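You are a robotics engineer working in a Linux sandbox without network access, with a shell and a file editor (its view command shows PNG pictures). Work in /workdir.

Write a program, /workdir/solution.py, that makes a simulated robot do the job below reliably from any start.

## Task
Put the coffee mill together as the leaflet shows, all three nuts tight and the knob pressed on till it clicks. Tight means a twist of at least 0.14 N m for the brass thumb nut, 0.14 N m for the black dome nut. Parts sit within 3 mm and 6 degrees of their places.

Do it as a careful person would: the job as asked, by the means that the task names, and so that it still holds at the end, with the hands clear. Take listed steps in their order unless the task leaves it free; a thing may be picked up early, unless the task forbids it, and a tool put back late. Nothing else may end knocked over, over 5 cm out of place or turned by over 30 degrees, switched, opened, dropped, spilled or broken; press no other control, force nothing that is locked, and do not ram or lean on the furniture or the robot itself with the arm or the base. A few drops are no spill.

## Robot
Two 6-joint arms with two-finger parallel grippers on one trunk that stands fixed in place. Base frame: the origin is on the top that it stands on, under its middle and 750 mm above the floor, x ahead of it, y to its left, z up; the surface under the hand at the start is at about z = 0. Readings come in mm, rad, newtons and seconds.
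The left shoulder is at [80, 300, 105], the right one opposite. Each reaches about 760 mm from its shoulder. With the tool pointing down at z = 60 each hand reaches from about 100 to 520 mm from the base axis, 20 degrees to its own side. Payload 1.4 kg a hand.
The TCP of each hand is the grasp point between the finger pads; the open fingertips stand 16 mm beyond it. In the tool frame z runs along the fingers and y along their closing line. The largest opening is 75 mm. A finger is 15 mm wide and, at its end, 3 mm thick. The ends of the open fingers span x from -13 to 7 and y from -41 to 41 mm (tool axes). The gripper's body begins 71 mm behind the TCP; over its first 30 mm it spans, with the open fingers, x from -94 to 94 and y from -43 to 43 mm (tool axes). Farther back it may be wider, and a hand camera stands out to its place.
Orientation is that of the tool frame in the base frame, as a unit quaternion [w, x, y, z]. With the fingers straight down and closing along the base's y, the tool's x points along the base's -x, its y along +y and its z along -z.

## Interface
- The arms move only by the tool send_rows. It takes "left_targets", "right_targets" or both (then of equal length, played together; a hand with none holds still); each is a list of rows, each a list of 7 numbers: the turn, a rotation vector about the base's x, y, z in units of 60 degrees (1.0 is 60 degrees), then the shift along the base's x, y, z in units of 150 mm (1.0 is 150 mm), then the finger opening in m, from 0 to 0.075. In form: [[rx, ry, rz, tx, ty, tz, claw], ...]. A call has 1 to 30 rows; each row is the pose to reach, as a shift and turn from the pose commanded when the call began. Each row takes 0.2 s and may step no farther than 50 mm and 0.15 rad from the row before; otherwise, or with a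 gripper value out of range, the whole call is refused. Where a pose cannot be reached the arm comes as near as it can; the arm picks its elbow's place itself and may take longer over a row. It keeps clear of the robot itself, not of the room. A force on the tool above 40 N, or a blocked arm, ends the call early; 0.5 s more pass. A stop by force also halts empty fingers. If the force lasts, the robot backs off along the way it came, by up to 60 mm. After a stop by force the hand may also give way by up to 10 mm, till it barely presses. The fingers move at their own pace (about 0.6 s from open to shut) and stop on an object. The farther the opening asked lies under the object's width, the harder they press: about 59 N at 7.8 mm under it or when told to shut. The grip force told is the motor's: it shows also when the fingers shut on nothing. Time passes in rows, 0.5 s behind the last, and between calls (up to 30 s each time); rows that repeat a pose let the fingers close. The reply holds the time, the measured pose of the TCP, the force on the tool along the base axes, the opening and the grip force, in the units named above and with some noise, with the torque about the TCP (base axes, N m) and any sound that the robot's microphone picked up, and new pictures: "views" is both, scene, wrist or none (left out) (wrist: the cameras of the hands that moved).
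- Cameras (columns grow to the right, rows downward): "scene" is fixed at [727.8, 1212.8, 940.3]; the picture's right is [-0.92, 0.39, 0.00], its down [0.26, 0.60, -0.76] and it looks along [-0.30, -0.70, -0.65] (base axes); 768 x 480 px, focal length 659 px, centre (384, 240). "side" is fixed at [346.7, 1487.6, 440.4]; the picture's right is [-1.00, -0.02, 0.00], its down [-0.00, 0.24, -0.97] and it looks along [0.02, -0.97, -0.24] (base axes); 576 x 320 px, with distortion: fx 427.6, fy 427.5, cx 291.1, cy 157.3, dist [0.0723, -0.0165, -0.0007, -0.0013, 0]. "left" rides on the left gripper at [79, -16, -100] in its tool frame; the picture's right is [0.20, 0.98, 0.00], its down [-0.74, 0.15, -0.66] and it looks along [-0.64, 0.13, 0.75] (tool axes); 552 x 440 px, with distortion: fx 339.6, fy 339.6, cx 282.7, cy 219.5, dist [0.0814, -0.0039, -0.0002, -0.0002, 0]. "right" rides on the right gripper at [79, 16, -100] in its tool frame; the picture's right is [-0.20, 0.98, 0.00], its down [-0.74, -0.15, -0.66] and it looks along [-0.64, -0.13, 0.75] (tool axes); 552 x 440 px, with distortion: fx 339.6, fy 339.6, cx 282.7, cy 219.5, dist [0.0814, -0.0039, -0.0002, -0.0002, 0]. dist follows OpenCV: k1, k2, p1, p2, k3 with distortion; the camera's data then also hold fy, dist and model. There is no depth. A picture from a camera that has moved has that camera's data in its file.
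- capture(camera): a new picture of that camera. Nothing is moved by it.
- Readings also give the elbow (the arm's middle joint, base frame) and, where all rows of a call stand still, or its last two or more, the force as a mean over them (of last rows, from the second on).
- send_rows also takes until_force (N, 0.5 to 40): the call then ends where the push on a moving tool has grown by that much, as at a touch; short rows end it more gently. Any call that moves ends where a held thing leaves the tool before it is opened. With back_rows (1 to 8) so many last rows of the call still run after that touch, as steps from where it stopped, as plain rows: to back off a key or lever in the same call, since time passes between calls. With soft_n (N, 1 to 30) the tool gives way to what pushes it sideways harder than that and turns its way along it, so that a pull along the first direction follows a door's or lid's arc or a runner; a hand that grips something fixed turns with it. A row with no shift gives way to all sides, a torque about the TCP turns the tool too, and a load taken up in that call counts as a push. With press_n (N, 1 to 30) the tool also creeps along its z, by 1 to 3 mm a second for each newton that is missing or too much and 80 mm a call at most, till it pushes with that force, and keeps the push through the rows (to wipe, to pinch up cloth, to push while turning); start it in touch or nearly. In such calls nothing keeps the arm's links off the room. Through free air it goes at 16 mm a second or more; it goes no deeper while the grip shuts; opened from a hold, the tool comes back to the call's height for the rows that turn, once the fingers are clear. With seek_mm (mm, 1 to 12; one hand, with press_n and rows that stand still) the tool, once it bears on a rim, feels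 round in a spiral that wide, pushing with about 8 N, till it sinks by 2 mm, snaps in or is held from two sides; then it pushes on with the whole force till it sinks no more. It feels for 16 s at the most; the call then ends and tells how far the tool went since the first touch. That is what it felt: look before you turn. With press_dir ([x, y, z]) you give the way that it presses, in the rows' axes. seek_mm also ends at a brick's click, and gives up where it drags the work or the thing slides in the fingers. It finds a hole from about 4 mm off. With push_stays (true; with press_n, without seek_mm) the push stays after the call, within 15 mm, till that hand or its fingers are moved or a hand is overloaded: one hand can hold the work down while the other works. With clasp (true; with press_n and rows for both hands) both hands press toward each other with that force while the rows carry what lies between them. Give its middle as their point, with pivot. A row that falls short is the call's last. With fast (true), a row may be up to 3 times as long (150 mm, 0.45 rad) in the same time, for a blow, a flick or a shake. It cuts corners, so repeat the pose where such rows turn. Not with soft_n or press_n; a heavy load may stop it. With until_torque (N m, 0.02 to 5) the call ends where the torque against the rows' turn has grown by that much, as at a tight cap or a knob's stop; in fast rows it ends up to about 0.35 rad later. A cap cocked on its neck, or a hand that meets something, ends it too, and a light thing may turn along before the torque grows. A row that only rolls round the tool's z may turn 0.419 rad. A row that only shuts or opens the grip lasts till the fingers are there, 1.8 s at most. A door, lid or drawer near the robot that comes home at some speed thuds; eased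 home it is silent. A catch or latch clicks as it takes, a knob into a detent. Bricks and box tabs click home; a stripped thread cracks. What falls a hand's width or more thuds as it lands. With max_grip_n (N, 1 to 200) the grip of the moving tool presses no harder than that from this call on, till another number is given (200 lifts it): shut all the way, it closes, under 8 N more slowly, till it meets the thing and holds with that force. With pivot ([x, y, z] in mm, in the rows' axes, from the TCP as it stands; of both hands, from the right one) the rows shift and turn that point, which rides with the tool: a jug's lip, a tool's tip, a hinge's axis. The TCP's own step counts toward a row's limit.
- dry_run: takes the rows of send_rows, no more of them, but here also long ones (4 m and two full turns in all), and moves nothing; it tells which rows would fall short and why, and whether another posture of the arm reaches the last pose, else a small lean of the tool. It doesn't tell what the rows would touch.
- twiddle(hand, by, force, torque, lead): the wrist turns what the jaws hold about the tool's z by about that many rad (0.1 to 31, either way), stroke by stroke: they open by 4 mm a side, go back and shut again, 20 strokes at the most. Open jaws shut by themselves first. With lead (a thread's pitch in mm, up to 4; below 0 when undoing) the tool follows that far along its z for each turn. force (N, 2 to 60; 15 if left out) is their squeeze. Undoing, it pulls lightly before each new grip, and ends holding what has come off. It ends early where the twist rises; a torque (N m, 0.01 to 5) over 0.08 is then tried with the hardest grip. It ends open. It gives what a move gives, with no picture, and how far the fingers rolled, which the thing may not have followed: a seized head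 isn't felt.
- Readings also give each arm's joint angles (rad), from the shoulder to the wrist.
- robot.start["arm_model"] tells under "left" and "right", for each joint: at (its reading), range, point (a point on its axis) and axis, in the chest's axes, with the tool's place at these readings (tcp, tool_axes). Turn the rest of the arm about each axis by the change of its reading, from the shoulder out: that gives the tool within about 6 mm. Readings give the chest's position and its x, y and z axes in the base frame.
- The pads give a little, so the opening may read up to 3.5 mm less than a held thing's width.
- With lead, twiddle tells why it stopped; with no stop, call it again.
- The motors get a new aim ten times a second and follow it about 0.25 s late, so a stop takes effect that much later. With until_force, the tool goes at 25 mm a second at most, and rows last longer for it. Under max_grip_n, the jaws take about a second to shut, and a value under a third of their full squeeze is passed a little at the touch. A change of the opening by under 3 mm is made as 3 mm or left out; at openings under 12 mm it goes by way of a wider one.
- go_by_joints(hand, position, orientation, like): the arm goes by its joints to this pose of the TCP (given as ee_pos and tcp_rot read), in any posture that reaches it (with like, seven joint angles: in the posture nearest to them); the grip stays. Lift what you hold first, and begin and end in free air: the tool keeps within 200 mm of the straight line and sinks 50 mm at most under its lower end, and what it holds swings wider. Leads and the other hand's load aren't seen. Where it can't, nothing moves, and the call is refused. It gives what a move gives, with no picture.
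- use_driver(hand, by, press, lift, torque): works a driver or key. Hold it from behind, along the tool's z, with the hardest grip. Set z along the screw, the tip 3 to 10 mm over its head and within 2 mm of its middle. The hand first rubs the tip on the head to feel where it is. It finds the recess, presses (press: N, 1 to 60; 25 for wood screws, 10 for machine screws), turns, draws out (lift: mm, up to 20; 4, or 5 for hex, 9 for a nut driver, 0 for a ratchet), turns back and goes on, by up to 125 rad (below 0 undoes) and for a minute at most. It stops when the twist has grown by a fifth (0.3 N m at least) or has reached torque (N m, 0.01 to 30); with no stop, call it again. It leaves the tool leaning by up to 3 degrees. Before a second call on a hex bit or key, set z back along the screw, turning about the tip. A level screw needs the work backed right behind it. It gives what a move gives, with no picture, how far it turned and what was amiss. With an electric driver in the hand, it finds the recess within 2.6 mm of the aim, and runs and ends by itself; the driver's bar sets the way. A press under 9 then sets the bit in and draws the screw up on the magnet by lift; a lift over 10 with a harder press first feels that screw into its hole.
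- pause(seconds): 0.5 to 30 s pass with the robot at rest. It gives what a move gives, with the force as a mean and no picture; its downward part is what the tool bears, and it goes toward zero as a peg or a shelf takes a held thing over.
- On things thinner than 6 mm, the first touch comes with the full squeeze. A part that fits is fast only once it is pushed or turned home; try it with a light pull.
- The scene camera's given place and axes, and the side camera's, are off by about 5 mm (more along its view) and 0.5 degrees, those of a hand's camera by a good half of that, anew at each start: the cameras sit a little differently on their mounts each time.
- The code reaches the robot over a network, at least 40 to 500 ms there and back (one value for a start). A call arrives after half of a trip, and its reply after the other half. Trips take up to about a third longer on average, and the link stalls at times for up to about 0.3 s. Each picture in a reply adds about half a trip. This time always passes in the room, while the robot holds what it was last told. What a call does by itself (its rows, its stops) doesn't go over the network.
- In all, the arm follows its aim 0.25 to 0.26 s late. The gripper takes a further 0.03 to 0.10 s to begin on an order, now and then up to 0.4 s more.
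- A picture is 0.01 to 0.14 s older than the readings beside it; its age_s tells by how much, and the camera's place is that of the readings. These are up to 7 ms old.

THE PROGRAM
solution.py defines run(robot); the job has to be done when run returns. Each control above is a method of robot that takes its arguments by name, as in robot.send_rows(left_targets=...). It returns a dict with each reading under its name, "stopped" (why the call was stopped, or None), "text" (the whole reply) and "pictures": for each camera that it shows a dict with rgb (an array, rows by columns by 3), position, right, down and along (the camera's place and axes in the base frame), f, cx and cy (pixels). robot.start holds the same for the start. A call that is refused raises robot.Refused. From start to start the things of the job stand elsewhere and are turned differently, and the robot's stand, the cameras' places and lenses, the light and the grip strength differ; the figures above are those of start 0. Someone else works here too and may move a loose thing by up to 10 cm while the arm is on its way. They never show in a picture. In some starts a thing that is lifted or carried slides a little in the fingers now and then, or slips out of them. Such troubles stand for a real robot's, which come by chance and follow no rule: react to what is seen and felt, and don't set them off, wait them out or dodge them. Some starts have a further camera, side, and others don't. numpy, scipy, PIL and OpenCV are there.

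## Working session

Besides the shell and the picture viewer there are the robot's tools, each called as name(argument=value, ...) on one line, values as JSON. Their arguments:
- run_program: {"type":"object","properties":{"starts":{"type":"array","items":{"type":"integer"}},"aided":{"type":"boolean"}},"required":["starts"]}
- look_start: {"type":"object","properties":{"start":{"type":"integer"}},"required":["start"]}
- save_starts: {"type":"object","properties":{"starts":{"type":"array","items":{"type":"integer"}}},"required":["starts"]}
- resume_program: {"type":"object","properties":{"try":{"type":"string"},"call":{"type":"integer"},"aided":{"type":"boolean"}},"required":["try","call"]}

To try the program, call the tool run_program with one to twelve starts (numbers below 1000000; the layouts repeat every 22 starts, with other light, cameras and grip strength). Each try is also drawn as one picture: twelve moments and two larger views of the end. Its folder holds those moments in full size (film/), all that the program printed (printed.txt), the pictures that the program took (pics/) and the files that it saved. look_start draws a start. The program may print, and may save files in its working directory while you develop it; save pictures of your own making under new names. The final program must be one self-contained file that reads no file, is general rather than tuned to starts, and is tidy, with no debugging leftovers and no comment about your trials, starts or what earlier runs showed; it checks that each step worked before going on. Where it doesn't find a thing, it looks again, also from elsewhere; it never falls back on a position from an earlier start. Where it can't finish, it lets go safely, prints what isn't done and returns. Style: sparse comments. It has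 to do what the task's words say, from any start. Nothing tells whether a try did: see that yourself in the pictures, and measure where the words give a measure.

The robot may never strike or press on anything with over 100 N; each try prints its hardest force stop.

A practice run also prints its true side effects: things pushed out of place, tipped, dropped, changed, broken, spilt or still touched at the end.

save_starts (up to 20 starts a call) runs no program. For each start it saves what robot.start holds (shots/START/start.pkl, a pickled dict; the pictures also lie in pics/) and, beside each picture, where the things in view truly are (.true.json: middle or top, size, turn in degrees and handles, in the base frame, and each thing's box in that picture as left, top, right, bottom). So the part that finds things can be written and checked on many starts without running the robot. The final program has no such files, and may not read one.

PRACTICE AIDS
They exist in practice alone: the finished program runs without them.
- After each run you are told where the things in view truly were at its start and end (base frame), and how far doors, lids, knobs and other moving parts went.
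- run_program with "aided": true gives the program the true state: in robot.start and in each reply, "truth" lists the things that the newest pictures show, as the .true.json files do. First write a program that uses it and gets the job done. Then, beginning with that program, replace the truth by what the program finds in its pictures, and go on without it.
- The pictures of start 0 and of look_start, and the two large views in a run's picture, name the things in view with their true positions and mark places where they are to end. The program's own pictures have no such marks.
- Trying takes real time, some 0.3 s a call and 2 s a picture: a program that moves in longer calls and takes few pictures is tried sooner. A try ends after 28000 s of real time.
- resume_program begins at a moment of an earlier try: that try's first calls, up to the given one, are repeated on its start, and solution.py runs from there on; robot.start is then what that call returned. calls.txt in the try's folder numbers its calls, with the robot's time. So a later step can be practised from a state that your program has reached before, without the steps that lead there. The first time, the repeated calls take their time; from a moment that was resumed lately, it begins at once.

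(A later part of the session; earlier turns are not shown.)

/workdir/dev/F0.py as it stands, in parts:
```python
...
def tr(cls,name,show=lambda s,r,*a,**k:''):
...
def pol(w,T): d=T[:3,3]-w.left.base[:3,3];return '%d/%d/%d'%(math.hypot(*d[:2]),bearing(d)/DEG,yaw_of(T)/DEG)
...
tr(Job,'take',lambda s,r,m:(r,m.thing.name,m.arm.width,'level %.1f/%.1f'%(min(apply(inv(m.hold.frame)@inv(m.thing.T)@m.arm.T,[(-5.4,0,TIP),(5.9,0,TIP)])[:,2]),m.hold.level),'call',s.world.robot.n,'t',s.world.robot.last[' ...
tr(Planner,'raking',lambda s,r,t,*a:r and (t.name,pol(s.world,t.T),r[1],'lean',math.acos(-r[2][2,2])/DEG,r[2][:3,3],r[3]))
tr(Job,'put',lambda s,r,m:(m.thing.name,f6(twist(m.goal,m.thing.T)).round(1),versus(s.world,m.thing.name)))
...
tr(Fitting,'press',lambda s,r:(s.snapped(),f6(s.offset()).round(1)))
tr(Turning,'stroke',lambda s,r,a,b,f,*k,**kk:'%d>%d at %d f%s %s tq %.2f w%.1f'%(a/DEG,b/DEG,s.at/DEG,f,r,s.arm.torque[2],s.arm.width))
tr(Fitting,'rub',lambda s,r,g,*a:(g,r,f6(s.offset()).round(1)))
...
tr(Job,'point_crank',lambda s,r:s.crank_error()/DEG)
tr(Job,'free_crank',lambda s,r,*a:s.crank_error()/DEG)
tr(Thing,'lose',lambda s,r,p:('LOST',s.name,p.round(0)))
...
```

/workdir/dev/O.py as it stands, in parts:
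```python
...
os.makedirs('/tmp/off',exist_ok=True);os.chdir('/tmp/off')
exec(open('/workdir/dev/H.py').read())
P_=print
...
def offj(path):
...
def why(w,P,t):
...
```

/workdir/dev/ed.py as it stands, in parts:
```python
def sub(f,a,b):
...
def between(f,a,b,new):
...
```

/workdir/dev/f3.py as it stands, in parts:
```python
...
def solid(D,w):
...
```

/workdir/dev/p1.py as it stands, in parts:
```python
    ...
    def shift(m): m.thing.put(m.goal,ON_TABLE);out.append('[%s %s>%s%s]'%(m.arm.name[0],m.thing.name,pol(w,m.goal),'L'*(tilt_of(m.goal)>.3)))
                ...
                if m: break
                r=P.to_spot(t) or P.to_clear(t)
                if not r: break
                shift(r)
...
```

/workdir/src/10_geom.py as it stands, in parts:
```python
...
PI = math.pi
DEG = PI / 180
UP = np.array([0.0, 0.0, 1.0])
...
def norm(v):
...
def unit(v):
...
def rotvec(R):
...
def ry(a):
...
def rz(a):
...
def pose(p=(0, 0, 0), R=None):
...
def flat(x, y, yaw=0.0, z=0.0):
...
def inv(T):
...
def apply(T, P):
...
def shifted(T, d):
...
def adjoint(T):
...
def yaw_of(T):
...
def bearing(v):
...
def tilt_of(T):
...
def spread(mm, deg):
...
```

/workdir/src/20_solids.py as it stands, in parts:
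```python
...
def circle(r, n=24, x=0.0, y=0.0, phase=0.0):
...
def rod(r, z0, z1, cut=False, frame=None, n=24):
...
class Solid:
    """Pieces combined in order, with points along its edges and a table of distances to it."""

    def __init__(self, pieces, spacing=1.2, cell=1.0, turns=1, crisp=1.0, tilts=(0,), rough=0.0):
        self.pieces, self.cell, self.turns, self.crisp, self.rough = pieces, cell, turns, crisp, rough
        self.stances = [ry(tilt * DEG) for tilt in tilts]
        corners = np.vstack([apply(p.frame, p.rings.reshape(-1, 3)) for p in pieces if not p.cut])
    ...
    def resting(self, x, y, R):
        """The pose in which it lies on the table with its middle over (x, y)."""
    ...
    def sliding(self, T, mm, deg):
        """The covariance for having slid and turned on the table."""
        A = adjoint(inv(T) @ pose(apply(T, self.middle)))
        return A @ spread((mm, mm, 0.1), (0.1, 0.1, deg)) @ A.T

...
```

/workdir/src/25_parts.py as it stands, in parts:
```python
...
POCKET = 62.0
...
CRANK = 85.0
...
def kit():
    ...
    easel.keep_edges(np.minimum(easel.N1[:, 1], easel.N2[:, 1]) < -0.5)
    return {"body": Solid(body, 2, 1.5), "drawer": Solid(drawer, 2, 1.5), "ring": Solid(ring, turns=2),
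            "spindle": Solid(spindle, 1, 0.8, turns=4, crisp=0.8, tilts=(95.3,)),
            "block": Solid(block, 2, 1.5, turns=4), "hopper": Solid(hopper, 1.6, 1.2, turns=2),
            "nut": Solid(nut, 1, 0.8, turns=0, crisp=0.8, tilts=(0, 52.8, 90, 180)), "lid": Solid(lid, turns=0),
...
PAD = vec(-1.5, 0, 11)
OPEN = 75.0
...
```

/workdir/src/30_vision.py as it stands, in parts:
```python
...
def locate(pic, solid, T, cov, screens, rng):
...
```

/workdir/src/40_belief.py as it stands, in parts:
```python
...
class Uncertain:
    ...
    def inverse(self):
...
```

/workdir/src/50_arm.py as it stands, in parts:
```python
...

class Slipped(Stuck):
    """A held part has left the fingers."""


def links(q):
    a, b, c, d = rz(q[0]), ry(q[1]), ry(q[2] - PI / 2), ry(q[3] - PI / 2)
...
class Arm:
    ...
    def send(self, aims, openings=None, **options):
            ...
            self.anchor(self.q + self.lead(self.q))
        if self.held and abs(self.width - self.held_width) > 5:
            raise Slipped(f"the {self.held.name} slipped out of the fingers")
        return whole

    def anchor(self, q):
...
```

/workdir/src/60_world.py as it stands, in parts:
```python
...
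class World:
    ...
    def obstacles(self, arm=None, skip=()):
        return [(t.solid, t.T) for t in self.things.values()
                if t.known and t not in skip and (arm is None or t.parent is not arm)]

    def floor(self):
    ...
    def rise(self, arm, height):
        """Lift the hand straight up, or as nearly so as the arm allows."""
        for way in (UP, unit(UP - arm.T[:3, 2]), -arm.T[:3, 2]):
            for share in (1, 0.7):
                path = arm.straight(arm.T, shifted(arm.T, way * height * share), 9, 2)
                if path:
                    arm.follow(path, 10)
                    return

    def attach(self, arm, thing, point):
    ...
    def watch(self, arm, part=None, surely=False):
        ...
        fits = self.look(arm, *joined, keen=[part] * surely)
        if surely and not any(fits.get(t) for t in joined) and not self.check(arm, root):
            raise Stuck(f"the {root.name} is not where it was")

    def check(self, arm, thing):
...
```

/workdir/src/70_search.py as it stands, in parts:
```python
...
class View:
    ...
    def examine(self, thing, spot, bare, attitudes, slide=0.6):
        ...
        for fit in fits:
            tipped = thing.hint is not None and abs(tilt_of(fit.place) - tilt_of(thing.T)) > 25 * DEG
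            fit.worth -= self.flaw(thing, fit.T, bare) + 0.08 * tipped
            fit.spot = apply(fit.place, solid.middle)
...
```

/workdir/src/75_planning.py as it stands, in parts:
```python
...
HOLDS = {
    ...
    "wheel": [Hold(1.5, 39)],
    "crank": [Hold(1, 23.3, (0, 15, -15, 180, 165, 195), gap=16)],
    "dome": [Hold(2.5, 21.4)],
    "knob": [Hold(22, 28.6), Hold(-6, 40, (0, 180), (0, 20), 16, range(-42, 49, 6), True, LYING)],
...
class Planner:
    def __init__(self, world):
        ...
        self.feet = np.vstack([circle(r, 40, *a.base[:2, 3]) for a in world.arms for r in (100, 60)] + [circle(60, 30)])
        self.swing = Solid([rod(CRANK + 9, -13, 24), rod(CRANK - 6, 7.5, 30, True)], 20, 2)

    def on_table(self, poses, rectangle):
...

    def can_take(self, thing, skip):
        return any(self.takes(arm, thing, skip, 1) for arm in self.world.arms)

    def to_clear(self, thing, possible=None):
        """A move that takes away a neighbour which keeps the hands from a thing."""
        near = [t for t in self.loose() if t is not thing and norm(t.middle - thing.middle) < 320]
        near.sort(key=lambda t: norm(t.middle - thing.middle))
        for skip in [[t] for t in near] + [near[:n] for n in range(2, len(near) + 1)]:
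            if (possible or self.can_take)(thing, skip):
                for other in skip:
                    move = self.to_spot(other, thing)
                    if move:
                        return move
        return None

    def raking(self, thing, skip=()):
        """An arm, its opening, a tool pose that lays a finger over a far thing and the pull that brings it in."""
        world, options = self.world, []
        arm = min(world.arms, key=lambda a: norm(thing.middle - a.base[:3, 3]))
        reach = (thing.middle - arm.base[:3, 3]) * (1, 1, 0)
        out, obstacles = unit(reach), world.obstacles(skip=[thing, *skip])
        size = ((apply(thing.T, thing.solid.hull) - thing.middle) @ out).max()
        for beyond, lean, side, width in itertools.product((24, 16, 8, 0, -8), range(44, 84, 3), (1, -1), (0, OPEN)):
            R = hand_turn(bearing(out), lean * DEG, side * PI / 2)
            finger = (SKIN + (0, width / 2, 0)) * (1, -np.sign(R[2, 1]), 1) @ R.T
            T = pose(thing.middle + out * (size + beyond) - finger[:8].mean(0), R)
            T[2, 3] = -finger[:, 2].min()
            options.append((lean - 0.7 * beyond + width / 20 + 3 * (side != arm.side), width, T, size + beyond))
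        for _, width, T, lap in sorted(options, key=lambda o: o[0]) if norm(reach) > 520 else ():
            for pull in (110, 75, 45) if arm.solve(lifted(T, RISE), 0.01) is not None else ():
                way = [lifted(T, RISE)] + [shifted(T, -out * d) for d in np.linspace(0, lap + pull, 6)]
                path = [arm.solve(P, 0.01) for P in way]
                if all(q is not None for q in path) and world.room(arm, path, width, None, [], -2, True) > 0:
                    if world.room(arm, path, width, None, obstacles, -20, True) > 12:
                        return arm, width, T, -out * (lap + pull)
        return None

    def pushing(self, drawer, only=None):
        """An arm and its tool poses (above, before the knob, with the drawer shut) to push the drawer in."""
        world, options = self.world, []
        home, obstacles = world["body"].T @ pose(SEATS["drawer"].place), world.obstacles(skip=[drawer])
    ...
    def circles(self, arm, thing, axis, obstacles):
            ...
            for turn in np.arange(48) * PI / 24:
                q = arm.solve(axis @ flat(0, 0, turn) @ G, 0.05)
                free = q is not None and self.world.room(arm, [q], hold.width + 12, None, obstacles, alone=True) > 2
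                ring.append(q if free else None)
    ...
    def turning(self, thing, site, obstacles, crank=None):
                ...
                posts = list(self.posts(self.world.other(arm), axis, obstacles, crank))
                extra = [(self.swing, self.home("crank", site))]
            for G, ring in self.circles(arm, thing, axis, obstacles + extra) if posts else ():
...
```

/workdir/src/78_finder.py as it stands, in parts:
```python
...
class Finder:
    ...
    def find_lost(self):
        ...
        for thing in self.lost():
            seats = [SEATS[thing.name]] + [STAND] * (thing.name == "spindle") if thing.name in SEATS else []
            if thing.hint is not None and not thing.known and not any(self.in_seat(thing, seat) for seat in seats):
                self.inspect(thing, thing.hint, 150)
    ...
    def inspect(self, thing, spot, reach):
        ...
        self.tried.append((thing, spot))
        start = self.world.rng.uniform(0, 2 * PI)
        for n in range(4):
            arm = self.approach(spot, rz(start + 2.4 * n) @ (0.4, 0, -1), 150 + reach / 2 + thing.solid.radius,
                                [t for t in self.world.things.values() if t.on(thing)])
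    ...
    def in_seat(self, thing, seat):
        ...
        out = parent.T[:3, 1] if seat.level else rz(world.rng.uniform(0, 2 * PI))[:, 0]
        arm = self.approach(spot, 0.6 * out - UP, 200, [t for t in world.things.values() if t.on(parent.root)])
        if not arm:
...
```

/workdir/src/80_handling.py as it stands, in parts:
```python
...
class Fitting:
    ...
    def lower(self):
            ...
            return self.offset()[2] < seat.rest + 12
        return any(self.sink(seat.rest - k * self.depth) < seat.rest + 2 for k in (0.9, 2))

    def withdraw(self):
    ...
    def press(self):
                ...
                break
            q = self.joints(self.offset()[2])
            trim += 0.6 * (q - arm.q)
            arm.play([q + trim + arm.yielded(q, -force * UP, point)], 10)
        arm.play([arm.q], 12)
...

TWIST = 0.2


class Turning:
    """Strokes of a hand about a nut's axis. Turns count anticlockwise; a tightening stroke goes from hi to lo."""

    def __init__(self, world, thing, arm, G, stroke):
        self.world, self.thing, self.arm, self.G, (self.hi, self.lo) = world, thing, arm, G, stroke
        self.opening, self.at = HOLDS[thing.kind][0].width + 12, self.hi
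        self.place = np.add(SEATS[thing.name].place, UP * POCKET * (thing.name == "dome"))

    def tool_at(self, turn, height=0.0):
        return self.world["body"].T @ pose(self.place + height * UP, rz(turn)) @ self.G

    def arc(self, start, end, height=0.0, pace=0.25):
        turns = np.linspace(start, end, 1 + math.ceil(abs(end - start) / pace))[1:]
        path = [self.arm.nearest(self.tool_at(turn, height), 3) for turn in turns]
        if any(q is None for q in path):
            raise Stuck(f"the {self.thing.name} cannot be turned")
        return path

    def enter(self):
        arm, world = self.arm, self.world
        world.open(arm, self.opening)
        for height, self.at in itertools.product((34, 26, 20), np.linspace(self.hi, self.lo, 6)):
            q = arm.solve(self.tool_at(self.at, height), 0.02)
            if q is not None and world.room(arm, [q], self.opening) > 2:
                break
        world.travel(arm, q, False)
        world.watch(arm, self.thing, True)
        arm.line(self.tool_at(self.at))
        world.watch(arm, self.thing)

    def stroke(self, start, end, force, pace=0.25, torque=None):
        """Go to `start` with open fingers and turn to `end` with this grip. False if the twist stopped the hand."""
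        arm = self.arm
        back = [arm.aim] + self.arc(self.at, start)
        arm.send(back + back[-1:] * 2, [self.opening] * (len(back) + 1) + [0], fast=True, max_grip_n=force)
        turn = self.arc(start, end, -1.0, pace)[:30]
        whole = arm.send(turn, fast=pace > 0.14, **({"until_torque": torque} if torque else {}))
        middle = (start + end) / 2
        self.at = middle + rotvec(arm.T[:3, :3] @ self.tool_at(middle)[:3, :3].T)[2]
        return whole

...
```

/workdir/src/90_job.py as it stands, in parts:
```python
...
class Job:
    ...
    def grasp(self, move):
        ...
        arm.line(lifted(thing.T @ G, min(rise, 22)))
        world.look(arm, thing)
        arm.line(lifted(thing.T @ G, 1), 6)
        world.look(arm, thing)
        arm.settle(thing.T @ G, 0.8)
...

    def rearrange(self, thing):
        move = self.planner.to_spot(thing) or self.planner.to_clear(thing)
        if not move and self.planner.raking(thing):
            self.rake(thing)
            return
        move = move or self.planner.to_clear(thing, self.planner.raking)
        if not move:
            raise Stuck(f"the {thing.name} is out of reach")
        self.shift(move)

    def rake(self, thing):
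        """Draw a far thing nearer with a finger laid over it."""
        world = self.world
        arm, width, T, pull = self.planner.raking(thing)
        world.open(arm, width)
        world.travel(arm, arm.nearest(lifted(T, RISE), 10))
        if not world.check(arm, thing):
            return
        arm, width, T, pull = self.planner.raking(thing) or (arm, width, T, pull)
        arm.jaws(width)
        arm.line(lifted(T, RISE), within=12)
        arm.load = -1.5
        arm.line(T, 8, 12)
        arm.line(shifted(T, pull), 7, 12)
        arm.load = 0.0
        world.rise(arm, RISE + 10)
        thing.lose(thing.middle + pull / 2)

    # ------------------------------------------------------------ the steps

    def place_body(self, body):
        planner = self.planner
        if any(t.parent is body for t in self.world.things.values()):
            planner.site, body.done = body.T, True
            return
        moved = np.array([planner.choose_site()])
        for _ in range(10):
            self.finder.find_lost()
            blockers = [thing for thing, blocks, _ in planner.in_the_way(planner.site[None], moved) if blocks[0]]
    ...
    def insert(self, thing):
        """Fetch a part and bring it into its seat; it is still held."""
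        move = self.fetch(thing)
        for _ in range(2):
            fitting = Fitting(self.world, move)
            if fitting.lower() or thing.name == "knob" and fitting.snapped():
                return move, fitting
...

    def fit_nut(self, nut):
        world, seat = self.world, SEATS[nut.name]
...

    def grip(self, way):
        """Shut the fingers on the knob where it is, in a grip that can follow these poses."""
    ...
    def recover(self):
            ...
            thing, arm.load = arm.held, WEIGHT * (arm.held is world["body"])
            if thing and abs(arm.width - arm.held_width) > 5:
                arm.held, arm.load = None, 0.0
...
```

View /workdir/view/a.png

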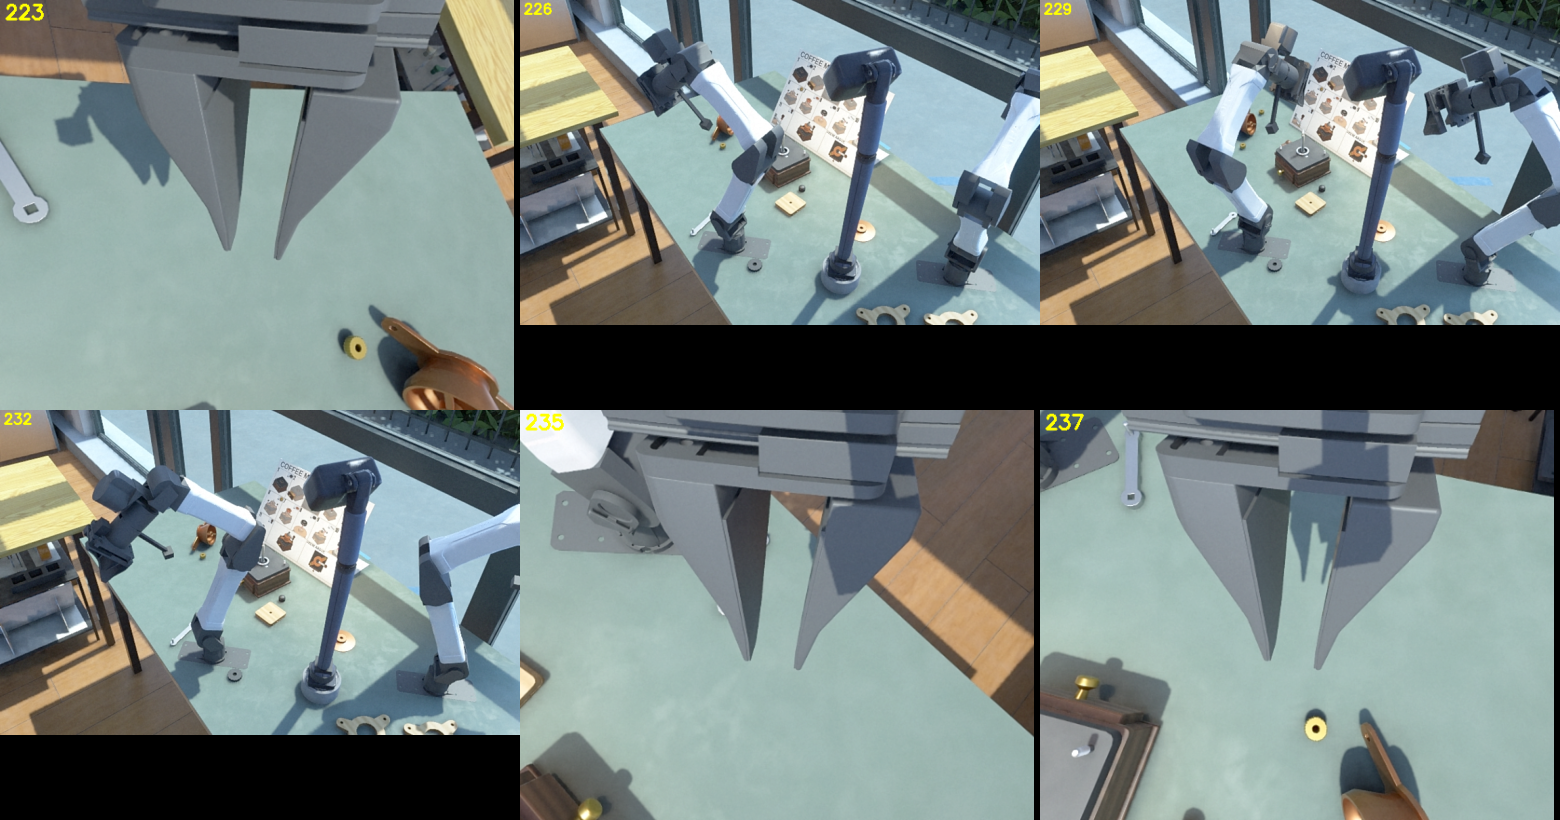

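```bash
cd /workdir && cp -r src /tmp/src_ctx8 && cat > /tmp/e1.py <<'E'
import sys;sys.path.insert(0,'/workdir/dev')
from ed import *
# ---- solids
f='src/20_solids.py'
sub(f,'''crisp=1.0, tilts=(0,), rough=0.0):''','''crisp=1.0, tilts=(0,), roll=0, rough=0.0):''')
sub(f,'''[ry(tilt * DEG) for tilt in tilts]''','''[ry(tilt * DEG) @ rz(roll * DEG * (0 < tilt < 180)) for tilt in tilts]''')
sub(f,'''        """The covariance for having slid and turned on the table."""
        A = adjoint(inv(T) @ pose(apply(T, self.middle)))
        return A @ spread((mm, mm, 0.1), (0.1, 0.1, deg)) @ A.T''','''        """The covariance for having slid, turned or rolled on the table."""
        A, rolls = adjoint(inv(T) @ pose(apply(T, self.middle))), self.turns == 2 and abs(T[2, 2]) < 0.5
        return A @ spread((mm, mm, 0.1), (0.1, 0.1, deg)) @ A.T + spread(0, (0, 0, 1.5 * deg * rolls))''')
f='src/25_parts.py'
sub(f,'''    return {"body": Solid(body, 2, 1.5), "drawer": Solid(drawer, 2, 1.5), "ring": Solid(ring, turns=2),
''','''    sweep = Solid([rod(CRANK + 9, -13, 24), rod(CRANK - 6, 7.5, 30, True)], 20, 2)
    return {"body": Solid(body, 2, 1.5), "drawer": Solid(drawer, 2, 1.5), "sweep": sweep,
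            "ring": Solid(ring, turns=2, tilts=(0, 90, 180), roll=90),
''')
sub(f,'''Solid(hopper, 1.6, 1.2, turns=2),''','''Solid(hopper, 1.6, 1.2, turns=2, tilts=(0, 79), roll=45),''')
# ---- arm
f='src/50_arm.py'
sub(f,'''        if self.held and abs(self.width - self.held_width) > 5:
            raise Slipped(f"the {self.held.name} slipped out of the fingers")
        return whole
''','''        if self.held and not self.holds:
            raise Stuck(f"the {self.held.name} slipped out of the fingers")
        return whole

    @property
    def holds(self):
        return bool(self.held) and abs(self.width - self.held_width) < min(5, 0.6 * self.held_width)
''')
sub(f,'''class Slipped(Stuck):
    """A held part has left the fingers."""


''','')
# ---- world
f='src/60_world.py'
sub(f,'''        return [(t.solid, t.T) for t in self.things.values()
                if t.known and t not in skip and (arm is None or t.parent is not arm)]
''','''        """Solids and their poses; a fitted crank that has swung out of sight may be anywhere on its circle."""
        things = [t for t in self.things.values() if t not in skip and (arm is None or t.parent is not arm)]
        return [(t.solid, t.T) if t.known else (self.solids["sweep"], t.T) for t in things
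                if t.known or t.done and t.name == "crank"]
''')
sub(f,'''        for way in (UP, unit(UP - arm.T[:3, 2]), -arm.T[:3, 2]):
            for share in (1, 0.7):
                path = arm.straight(arm.T, shifted(arm.T, way * height * share), 9, 2)
                if path:
                    arm.follow(path, 10)
                    return
''','''        ways = (UP, unit(UP - arm.T[:3, 2]), -arm.T[:3, 2])
        for within, way, share in itertools.product((2, 12), ways, (1, 0.7)):
            path = arm.straight(arm.T, shifted(arm.T, way * height * share), 9, within)
            if path:
                arm.follow(path, 10)
                return
''')
sub(f,'''        if surely and not any(fits.get(t) for t in joined) and not self.check(arm, root):
            raise Stuck(f"the {root.name} is not where it was")
''','''        if surely:
            sought = root if part.name == "spindle" else part
            if not any(map(fits.get, joined if sought is root else [part])) and not self.check(arm, sought):
                raise Stuck(f"the {sought.name} is not where it was")
''')
# ---- search
f='src/70_search.py'
sub(f,'''            tipped = thing.hint is not None and abs(tilt_of(fit.place) - tilt_of(thing.T)) > 25 * DEG
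''','''            lay = thing.hint is not None and thing.hint[2] < solid.radius
            tipped = lay and abs(tilt_of(fit.place) - tilt_of(thing.T)) > 25 * DEG
''')
# ---- finder
f='src/78_finder.py'
sub(f,'''ASIDE =''','''CLAMPED = spread(0.6, (1, 1, 5))
ASIDE =''')
sub(f,'''            seats = [SEATS[thing.name]] + [STAND] * (thing.name == "spindle") if thing.name in SEATS else []
''','''            seats = [SEATS[thing.name]] * (2 + 2 * thing.done) if thing.name in SEATS else []
            seats += [STAND] * (thing.name == "spindle")
''')
sub(f,'''        start = self.world.rng.uniform(0, 2 * PI)
        for n in range(4):
            arm = self.approach(spot, rz(start + 2.4 * n) @ (0.4, 0, -1), 150''','''        start, slant = self.world.rng.uniform(0, 2 * PI), 0.4 if thing.hint is None else 0.9
        for n in range(4):
            arm = self.approach(spot, rz(start + 2.4 * n) @ (slant, 0, -1), 150''')
between(f,'''        arm = self.approach(spot, 0.6 * out''',None,'''        mill = [t for t in world.things.values() if t.on(parent.root) or t.on(thing)]
        arm = self.approach(spot, 0.6 * out - UP, 160 + 1.5 * thing.solid.radius, mill)
        if not arm:
            return False
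        pic, found, crank = world.snap(arm), [], thing.name == "crank"
        world.sight(pic, arm, parent.root)
        U, A, clamped = arm.camera().inverse() @ parent.tool(), adjoint(seat.frame), crank and world["dome"].fast
        loose = CLAMPED if clamped else A @ spread((1.5, 1.5, 6), (3, 3, 6)) @ A.T
        screens = world.screens(arm.camera().T, arm, thing)
        for height, turn in itertools.product(np.arange(0, 1 if clamped else seat.gates[0], 11), TURNS if crank else [0]):
            V = U @ (pose(seat.place) @ seat.frame @ flat(0, 0, turn, height) @ inv(seat.frame))
            fit = locate(pic, thing.solid, V.T, world.belief.spread(V) + loose, screens, world.rng)
            if fit and fit.part > 0.3 + 0.2 * crank and fit.score > (SEEN + 0.1) * thing.solid.crisp:
                found.append((fit.score - 0.004 * fit.surprise, inv(U.T) @ fit.T))
        if found:
            T = max(found, key=lambda f: f[0])[1]
            if clamped:
                thing.put(pose(seat.place, rz(yaw_of(T))), spread(0.4, (1, 1, 2)), parent, CLAMPED)
            else:
                thing.put(T, spread(1.0, 2.0), parent, LOOSE.get(thing.name, spread(1.0, 2.0)))
        return bool(found)


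''')
# ---- planning
f='src/75_planning.py'
sub(f,'''    "crank": [Hold(1, 23.3, (0, 15, -15, 180, 165, 195), gap=16)],
''','''    "crank": [Hold(1, 23.3, (0, 15, -15, 180, 165, 195), gap=16), Hold(11, 5.9, at=(CRANK, 0), spare=True)] + [
        Hold(1, 14, (0, 180), (x, 0), 16, spare=True) for x in (35, 58)],
''')
sub(f,'''        self.swing = Solid([rod(CRANK + 9, -13, 24), rod(CRANK - 6, 7.5, 30, True)], 20, 2)
''','')
sub(f,'''(self.swing, self.home("crank", site))''','''(self.world.solids["sweep"], self.home("crank", site))''')
between(f,'''    def can_take(''','''    def pushing(''','''    def can_take(self, thing, skip):
        return any(arm.allowed(path[::-1], self.holds[thing.kind][grip].opening) for arm in self.world.arms
                   for grip, (_, path) in self.takes(arm, thing, skip, 12).items())

    def to_clear(self, thing, possible):
        """A move that takes away a neighbour without which something is possible."""
        near = [t for t in self.loose() if t is not thing and norm(t.middle - thing.middle) < 320]
        near.sort(key=lambda t: norm(t.middle - thing.middle))
        skips = [[t] for t in near] + [near[:n] for n in range(2, len(near) + 1)]
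        for skip in skips if not possible(thing, ()) and possible(thing, near) else ():
            for other in skip if possible(thing, skip) else ():
                move = self.to_spot(other, thing)
                if move:
                    return move
        return None

    # ------------------------------------------------------------ pushing a part

    def remoteness(self, point):
        return min(norm((point - arm.base[:3, 3])[:2]) for arm in self.world.arms)

    def slides(self, thing, skip):
        """Ways to push a thing over or to a better place, best first: direction, distance, the pusher's height."""
        world, outline, options = self.world, self.outline(thing), []
        if thing.name in ("hopper", "ring") and abs(thing.T[2, 2]) < 0.5:
            options.append((-1, -unit(thing.T[:3, 2] * (1, 1, 0)), 0.8 * thing.top, 0.72 * thing.top))
        others = [t for t in world.things.values() if t.known and not t.parent and t not in (thing, *skip)]
        taken = np.vstack([self.feet, *map(self.outline, others)])
        for way, far in itertools.product([rz(turn)[:, 0] for turn in TURNS], (45, 75, 110)):
            gap, end = [cdist(outline + way[:2] * d, taken).min() for d in np.linspace(0, far, 6)], shifted(thing.T, way * far)
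            if min(gap[1:]) > min(gap[0] - 2, 12) and world.beyond_table(outline + way[:2] * far).max() < 10:
                cost = min(6, *(self.ease(arm, thing, [[end, lifted(end, RISE)]]).min() for arm in world.arms))
                cost += (max(70 - gap[-1], 0) / 30) ** 2 + max(self.remoteness(thing.middle + way * far) - 500, 0) / 30
                options.append((cost + self.whim * world.rng.random(), way, far, 0.0))
        return [option[1:] for option in sorted(options, key=lambda o: o[0])]

    def pushers(self, thing, way, height):
        """Arms, openings and tool poses that put a fingertip, or the end of a held part, behind a thing."""
        world, sides = self.world, ConvexHull(self.outline(thing)).equations
        size = np.min(-(sides[:, :2] @ thing.middle[:2] + sides[:, 2]) / np.maximum(sides[:, :2] @ -way[:2], 1e-6))
        for arm, lean, bank, wide in itertools.product(world.arms, range(-18, 76, 3), (0, 90, -90), (False, True)):
            width, load = arm.width if arm.held else OPEN * wide, world.carried(arm)
            if wide and (load or not bank or lean < 40):
                continue
            R = hand_turn(bearing(thing.middle - arm.base[:3, 3]), lean * DEG, bank * DEG)
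            P = apply(load[1], load[0].skin) if load else np.vstack([(SKIN + (0, width / 2, 0)) * (1, s, 1) for s in (1, -1)])
            P = P @ R.T
            for margin in (24, 16, 8):
                T = pose(thing.middle - way * (size + margin) - P[P[:, 2] < P[:, 2].min() + 2].mean(0), R)
                T[2, 3] = height + 3 * bool(load) - P[:, 2].min()
                q = arm.solve(T, 0.01)
                if q is not None:
                    gap = world.room(arm, [q], width, load, [(thing.solid, thing.T)], -20, True)
                    yield abs(lean) - 0.5 * margin + 2 * max(5 - gap, 0) + width / 20, arm, width, T, size + margin

    def nudging(self, thing, skip=()):
        """An arm, its opening, a tool pose behind a thing and the push that makes it easier to take; or None."""
        world = self.world
        for way, far, height in self.slides(thing, skip)[:15]:
            for _, arm, width, T, lap in sorted(self.pushers(thing, way, height), key=lambda o: o[0])[:40]:
                poses = [lifted(T, RISE)] + [shifted(T, way * d) for d in np.linspace(0, lap + far, 6)]
                path, load = [arm.solve(P, 0.01) for P in poses], world.carried(arm)
                if all(q is not None for q in path) and world.room(arm, path, width, load, [], -2, True) > 0:
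                    obstacles = world.obstacles(arm, [thing, *skip])
                    if world.room(arm, path, width, load, obstacles, -20, True) > 5 and arm.allowed(path, width):
                        return arm, width, T, way * (lap + far)
        return None

''')
sub(f,'''                q = arm.solve(axis @ flat(0, 0, turn) @ G, 0.05)
                free = q is not None and self''','''                q, above = (arm.solve(axis @ flat(0, 0, turn, height) @ G, 0.05) for height in (0, 8))
                free = q is not None and above is not None
                free = free and self''')
# ---- handling
f='src/80_handling.py'
sub(f,'''        return any(self.sink(seat.rest - k * self.depth) < seat.rest + 2 for k in (0.9, 2))
''','''        sunk = any(self.sink(seat.rest - k * self.depth) < seat.rest + 2 for k in (0.9, 2))
        return sunk and norm(self.offset()[:2]) < 5.5
''')
sub(f,'''                break
            q = self.joints(self.offset()[2])
''','''                break
            if self.offset()[2] < -6:
                self.withdraw()
                self.parent.lose(self.parent.middle)
                raise Stuck(f"the {self.thing.name} has missed its seat")
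            q = self.joints(self.offset()[2])
''')
between(f,'''class Turning:''',None,'''class Turning:
    """Strokes of a hand about a nut's axis. Turns count anticlockwise; a tightening stroke goes from hi to lo."""

    def __init__(self, world, thing, arm, G, stroke, post):
        self.world, self.thing, self.arm, self.G, (self.hi, self.lo), self.post = world, thing, arm, G, stroke, post
        self.seat, self.width = SEATS[thing.name], HOLDS[thing.kind][0].width
        self.opening, self.at, self.height = self.width + 12, self.hi, 0.0
        self.place = np.add(self.seat.place, UP * POCKET * (thing.name == "dome"))

    def tool_at(self, turn, height=0.0):
        return self.world["body"].T @ pose(self.place + (max(self.height - 2, 0) + height) * UP, rz(turn)) @ self.G

    def arc(self, start, end, height=0.0, pace=0.25):
        turns = np.linspace(start, end, 1 + math.ceil(abs(end - start) / pace))[1:]
        path = [self.arm.nearest(self.tool_at(turn, height), 3) for turn in turns]
        if any(q is None for q in path):
            raise Stuck(f"the {self.thing.name} cannot be turned")
        return path

    def enter(self):
        arm, world = self.arm, self.world
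        world.open(arm, self.opening)
        for within, height, self.at in itertools.product((0, 12), (34, 26), np.linspace(self.hi, self.lo, 6)):
            T = self.tool_at(self.at, height)
            q = arm.nearest(T, within) if within else arm.solve(T)
            if q is not None and world.room(arm, [q], self.opening) > 2:
                break
        world.travel(arm, q)
        world.watch(arm, self.thing, True)
        self.height = np.clip(self.thing.node.T[2, 3] - self.seat.place[2], 0, self.seat.rest)
        arm.line(self.tool_at(self.at), within=12)
        world.watch(arm, self.thing)

    def grip(self, turn, force):
        """Go to a turn with open fingers and shut them on the nut; higher up if they catch what is under it."""
        arm = self.arm
        for _ in range(3):
            back = [arm.aim] + (self.arc(self.at, turn) or [arm.nearest(self.tool_at(turn), 20)])
            if not arm.send(back + back[-1:] * 2, [self.opening] * (len(back) + 1) + [0], fast=True, max_grip_n=force):
                raise Stuck(f"the {arm.name} hand is held up")
            self.at = turn
            if arm.width < self.width - 4:
                break
            if arm.width < self.width + 0.55:
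                return
            self.height = max(self.height, 2) + 2
        self.thing.lose(self.thing.middle)
        raise Stuck(f"the fingers have lost the {self.thing.name}")

    def stroke(self, start, end, force, pace=0.25, torque=None):
        """Turn the nut from start to end with this grip. False if the twist stopped the hand."""
        arm, middle = self.arm, (start + end) / 2
        self.grip(start, force)
        turn = self.arc(start, end, -1.0, pace)[:30]
        whole = arm.send(turn, fast=pace > 0.14, **({"until_torque": torque} if torque else {}))
        self.at = middle + rotvec(arm.T[:3, :3] @ self.tool_at(middle)[:3, :3].T)[2]
        self.height -= PITCH * (start - self.at) / (2 * PI)
        return whole or arm.width < self.width - 4

    def tighten(self):
        """Run the nut down in a light grip, then turn it slowly in a firm one till the twist keeps stopping it."""
        strokes, stops = math.ceil(8 * 2 * PI / (self.hi - self.lo)), 0
        for _ in range(strokes):
            if not self.stroke(self.hi, self.lo, 15, torque=0.1):
                break
        for _ in range(strokes + 8):
            stops = 0 if self.stroke(self.hi, self.lo, 200, 0.12, TWIST) else stops + 1
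            if stops > 2 and self.hi - self.at < 70 * DEG:
                return True
        return False

    def turn_by(self, angle):
        for part in np.diff(np.linspace(0, angle, 1 + math.ceil(abs(angle) / (self.hi - self.lo)))):
            start = min(max(self.at, self.lo - min(part, 0)), self.hi - max(part, 0))
            self.stroke(start, start + part, 27)
        self.arm.jaws(self.opening)

    def leave(self):
        self.arm.jaws(self.opening)
        self.world.rise(self.arm, 32)


''')
sub(f,'''TWIST = 0.2
''','''TWIST = 0.2
PITCH = 1.0
''')
# ---- job
f='src/90_job.py'
sub(f,'''        world.look(arm, thing)
        arm.line(lifted(thing.T @ G, 1), 6)
''','''        if not world.look(arm, thing)[thing]:
            world.rise(arm, rise)
            thing.lose(thing.middle)
            return False
        arm.line(lifted(thing.T @ G, 1), 6)
''')
between(f,'''    def rearrange(''','''    # ------------------------------------------------------------ the steps''','''    def rearrange(self, thing):
        planner = self.planner
        move = planner.to_spot(thing) or planner.to_clear(thing, planner.can_take)
        if move or not self.nudge(thing):
            move = move or planner.to_clear(thing, planner.nudging)
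            if not move:
                raise Stuck(f"the {thing.name} is out of reach")
            self.shift(move)

    def nudge(self, thing):
        """Push or draw a thing over the table. False if there is no way to."""
        world, was, plan = self.world, thing.middle, self.planner.nudging(thing)
        if not plan:
            return False
        arm, width, T, push = plan
        if not arm.held:
            world.open(arm, width)
        world.travel(arm, arm.nearest(lifted(T, RISE), 10))
        if world.check(arm, thing) and norm(thing.middle - was) < 15:
            T = shifted(T, (thing.middle - was) * (1, 1, 0))
            arm.line(lifted(T, RISE), within=12)
            arm.load = -1.5
            arm.line(T, 8, 12)
            arm.line(shifted(T, push), 7, 12)
            arm.load = 0.0
            world.rise(arm, RISE + 10)
            thing.lose(thing.middle + push / 2)
        return True

    def draw_in(self):
        """Use the spindle, while it is in the hand, as a hook for what lies beyond the fingers' reach."""
        for _ in range(6):
            far = [t for t in self.planner.loose() if self.planner.remoteness(t.middle) > 735]
            if not any(map(self.nudge, far)):
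                return
            self.finder.find_lost()

''')
sub(f,'''        move = self.fetch(thing)
        for _ in range(2):''','''        move = self.fetch(thing)
        if thing.name == "spindle":
            self.draw_in()
        for _ in range(2):''')
between(f,'''    def fit_nut(''','''    def grip(''','''    def take_on(self, nut):
        """Bring open fingers down round a nut, ready to turn it."""
        world, dome = self.world, nut.name == "dome"
        obstacles = world.obstacles(skip=[nut, world["crank"]] if dome else [nut])
        crank = yaw_of(world["crank"].T) if dome and not nut.fast else None
        plan = self.planner.turning(nut, world["body"].T, obstacles, crank)
        if not plan:
            raise Stuck(f"there is no room to turn the {nut.name}")
        turning = Turning(world, nut, *plan[1:])
        turning.enter()
        return turning

    def fit_nut(self, nut):
        """Screw a nut on. The spindle would spin with the dome nut, so the other hand bars the crank's way."""
        world, seat, crank = self.world, SEATS[nut.name], self.world["crank"]
        if nut.parent is None:
            move, fitting = self.insert(nut)
            self.release(move, fitting, seat.rest)
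        turning = self.take_on(nut)
        helper = world.other(turning.arm)
        if turning.post:
            world.open(helper, 0)
            world.travel(helper, helper.nearest(turning.post[0]), False)
            world.watch(helper, world["hopper"])
            helper.line(turning.post[1])
            crank.lose(crank.middle)
        tight = turning.tighten()
        nut.put(pose(seat.place), spread((0.4, 0.4, 0.3), 0.5), nut.parent, spread((1, 1, 4), 2))
        turning.leave()
        if turning.post:
            helper.line(turning.post[0], 8, 20)
            world.park(helper)
        nut.fast = nut.done = self.seated(turning.arm, nut) and tight

    def swing_crank(self):
        """Turn the crank by its nut to where the leaflet has it."""
        world, crank = self.world, self.world["crank"]
        for _ in range(3):
            if abs(self.crank_error()) < 6 * DEG:
                return
            turning = self.take_on(world["dome"])
            turn = self.crank_error()
            try:
                turning.turn_by(turn)
            finally:
                crank.lose(crank.middle)
            turning.leave()
            self.finder.find_lost()

    def fit_knob(self, knob):
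        if knob.parent is None:
            self.swing_crank()
            move, fitting = self.insert(knob)
        else:
            move = self.grip([knob.T])
            move.goal, move.arm.heard = flat(*SEATS["knob"].place[:2], yaw_of(knob.node.T), SEATS["knob"].place[2]), ""
            self.world.attach(move.arm, knob, apply(move.G, PAD))
            fitting = Fitting(self.world, move)
        try:
            fitting.press()
        finally:
            knob.fast |= fitting.snapped()
            if move.arm.holds and (knob.fast or fitting.offset()[2] < fitting.seat.clear):
                self.release(move, fitting, 0.0 if knob.fast else fitting.offset()[2])
        knob.done = self.seated(move.arm, knob) and knob.fast

''')
sub(f,'''            if thing and abs(arm.width - arm.held_width) > 5:''','''            if thing and not arm.holds:''')
# ---- dev
f='dev/F0.py'
sub(f,"tr(Planner,'raking',lambda s,r,t,*a:r and (t.name,pol(s.world,t.T),r[1],","tr(Planner,'nudging',lambda s,r,t,*a:r and (t.name,pol(s.world,t.T),r[0].name,r[1],")
sub(f,"tr(Job,'free_crank'","tr(Job,'swing_crank'")
sub(f,"tq %.2f w%.1f'%(a/DEG,b/DEG,s.at/DEG,f,r,s.arm.torque[2],s.arm.width))","tq %.2f h%.1f w%.1f'%(a/DEG,b/DEG,s.at/DEG,f,r,s.arm.torque[2],s.height,s.arm.width))")
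sub('dev/p1.py',"P.to_clear(t)\n","P.to_clear(t,P.can_take)\n                if not r and (r:=P.nudging(t)): out.append('[nudge %s %s l%d %s]'%(n,r[0].name[0],math.acos(-r[2][2,2])/DEG,r[3][:2].round()));t.put(shifted(t.T,r[3]*.6),ON_TABLE);continue\n")
E
python /tmp/e1.py && cat dev/S.py | head -12 && cat > dev/p4.py <<'E'
from O import *
def show(P,t):
    t0=time.time();r=P.nudging(t);print(t.name,r and (r[0].name,r[1],'lean',round(math.acos(-r[2][2,2])/DEG),r[2][:3,3],r[3]),'%.0fs'%(time.time()-t0))
for s in (270,273):
    w,P=offj('031_start%d/ck_wheel.pkl'%s);t=w['crank'];why(w,P,t)
    for f in (P.to_seat,P.to_spot):
        m=f(t);print(m and (m.arm.name,m.hold.width,m.arm.solve(t.T@m.G),m.goal[:3,3]))
    show(P,t)
w,P=offj('031_start273/ck_hopper.pkl');show(P,w['nut 1']);show(P,w['nut 2'])
w,P=offj('031_start283/ck_ring.pkl');show(P,w['knob']);m=P.to_seat(w['spindle']);print(m.arm.name,math.acos(-m.G[2,2])/DEG)
w['spindle'].put(inv(m.G),ON_TABLE,m.arm);m.arm.held=w['spindle'];m.arm.width=9;show(P,w['knob'])
w,P=offj('031_start266/ck_spindle.pkl');t=w['hopper']
for yaw in range(0,360,45):
    t.put(t.solid.resting(576,459,rz(yaw*DEG)@t.solid.stances[1]),ON_TABLE);m=P.to_spot(t);print(yaw,m and (m.arm.name,m.hold.width,tilt_of(m.goal)));show(P,t)
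E
cd dev && python p4.py
```

```text
import glob as _g,pickle,time,sys,os
for _f in sorted(_g.glob('/workdir/src/*.py')): exec(compile(open(_f).read(),_f,'exec'))
np.set_printoptions(precision=2,suppress=True,linewidth=200)
from mont import mont
def draw(pic,items,zoom=2,crop=None,gamma=.7,flip=True,label=None):
    im=(255*(pic.rgb[:,:,::-1]/255.)**gamma).astype('uint8');pts=[]
    for solid,T,*scr in items:
        o=Outline(pic,solid,T,scr[0] if scr else (),most=2000);pts.append(o.place(T)[0])
    P=np.vstack(pts) if pts else np.zeros((0,2))
    if crop is None: crop=(0,0,*pic.size)
    elif isinstance(crop,int):
        if not len(P): return np.zeros((50,50,3),'uint8')
left 243 {('base', -10): 3, ('base', -45): 1, ('base', -55): 1, ('base', -60): 5, ('base', -65): 1, 'ik': 2, ('lid', -15): 3, ('lid', -10): 2, ('body', -5): 6, 'ok': 184, ('base', -5): 5, ('body', -15): 2, ('body', -10): 3, ('base', -30): 2, ('base', -25): 1, ('base', -20): 3, ('base', -15): 2, ('block', -5): 1, ('block', -10): 1, ('nut 2', -20): 1, ('nut 2', -15): 1, ('body', -35): 1, ('nut 2', -30): 1, ('lid', -20): 2, ('lid', -35): 3, ('lid', -30): 2, ('hopper', -35): 1, ('body', -30): 2, ('base', 0): 1}
right 79 {('base', -10): 22, ('base', -25): 1, ('block', -15): 1, ('base', 0): 4, ('base', -5): 13, ('base', -15): 2, 'ok': 19, ('block', -5): 2, ('body', -10): 1, ('body', -15): 3, ('body', -25): 3, ('body', -30): 2, ('body', -20): 1, ('base', -80): 1, ('base', -40): 2, ('base', -35): 1, ('base', -20): 1}
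None
('left', 5.9, array([-0.7 , -0.14,  2.35,  0.92,  0.04, -0.35]), array([240., 270.,   0.]))
crank ('left', 0.0, 'lean', 12, array([143.14, 234.15,  14.92]), array([140.42,   0.  ,   0.  ])) 1s
left 338 {('base', -45): 7, ('base', -35): 5, ('base', -20): 12, ('base', -5): 12, 'ok': 192, ('base', -15): 18, ('base', -10): 20, ('base', -50): 3, ('base', -40): 6, ('base', -30): 8, 'ik': 6, ('base', -80): 3, ('base', -90): 2, ('base', -75): 4, ('base', -65): 4, ('base', -55): 5, ('base', -70): 4, ('base', -60): 3, ('base', 0): 1, ('base', -25): 9, ('nut 1', -5): 1, ('hopper', -35): 1, ('nut 1', -35): 1, ('nut 1', -20): 1, ('body', -30): 1, ('lid', -20): 1, ('lid', -15): 1, ('body', -20): 1, ('body', -10): 1, ('block', -10): 1, ('block', -5): 1, ('base', -85): 3}
right 215 {'ok': 48, ('base', -5): 13, ('base', -10): 11, ('base', -20): 13, ('base', -25): 15, ('base', -35): 11, ('base', -40): 8, ('base', -45): 8, ('base', -15): 8, ('block', -10): 4, ('base', -30): 12, ('base', -55): 6, ('base', -50): 7, ('base', -65): 10, ('base', -75): 7, ('base', -85): 3, ('base', -80): 7, ('base', -60): 5, ('base', -70): 10, ('dome', -5): 1, ('body', -5): 4, ('body', -10): 2, ('base', -90): 2}
('left', 23.3, array([-0.93, -0.61,  2.67,  0.99, -0.29, -1.02]), array([ 0., -0., 84.]))
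('left', 23.3, array([-1.24, -0.35,  2.56,  0.99, -0.02, -0.73]), array([300., 240.,   0.]))
crank ('left', 0.0, 'lean', 0, array([149.53, 177.43,  14.7 ]), array([-85.47, -49.35,   0.  ])) 1s
nut 1 ('left', 0.0, 'lean', 24, array([652.96, 255.21,  14.49]), array([-144.28,    0.  ,    0.  ])) 1s
nut 2 ('left', 75.0, 'lean', 69, array([808.37, 403.61,  42.7 ]), array([-66.16, -66.16,   0.  ])) 4s
knob None 3s
left 18.00000000000001
knob ('left', 9, 'lean', 66, array([768.57, 522.29,  40.25]), array([-104.33,    0.  ,    0.  ])) 2s
0 None
hopper ('left', 0.0, 'lean', 27, array([624.42, 457.5 ,  72.44]), array([-118.75,   -0.  ,   -0.  ])) 1s
45 None
hopper ('left', 0.0, 'lean', 24, array([609.39, 495.51,  72.65]), array([-83.97, -83.97,  -0.  ])) 2s
90 None
hopper ('left', 0.0, 'lean', 18, array([571.73, 511.55,  72.94]), array([  -0.  , -118.75,   -0.  ])) 1s
135 ('left', 3.1, 0.0)
hopper ('left', 0.0, 'lean', 15, array([534.01, 496.39,  73.03]), array([ 83.97, -83.97,  -0.  ])) 1s
180 None
hopper ('left', 0.0, 'lean', 18, array([571.59, 547.06,  14.78]), array([  -0.  , -164.16,    0.  ])) 1s
225 None
hopper ('left', 0.0, 'lean', 21, array([532.83, 419.  ,  72.81]), array([83.9, 83.9, -0. ])) 1s
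270 ('left', 3.1, 0.0)
hopper ('left', 0.0, 'lean', 15, array([572.44, 403.51,  73.03]), array([  0.  , 118.75,  -0.  ])) 1s
315 None
hopper ('left', 0.0, 'lean', 21, array([609.32, 418.93,  72.81]), array([-83.97,  83.97,  -0.  ])) 1s
```

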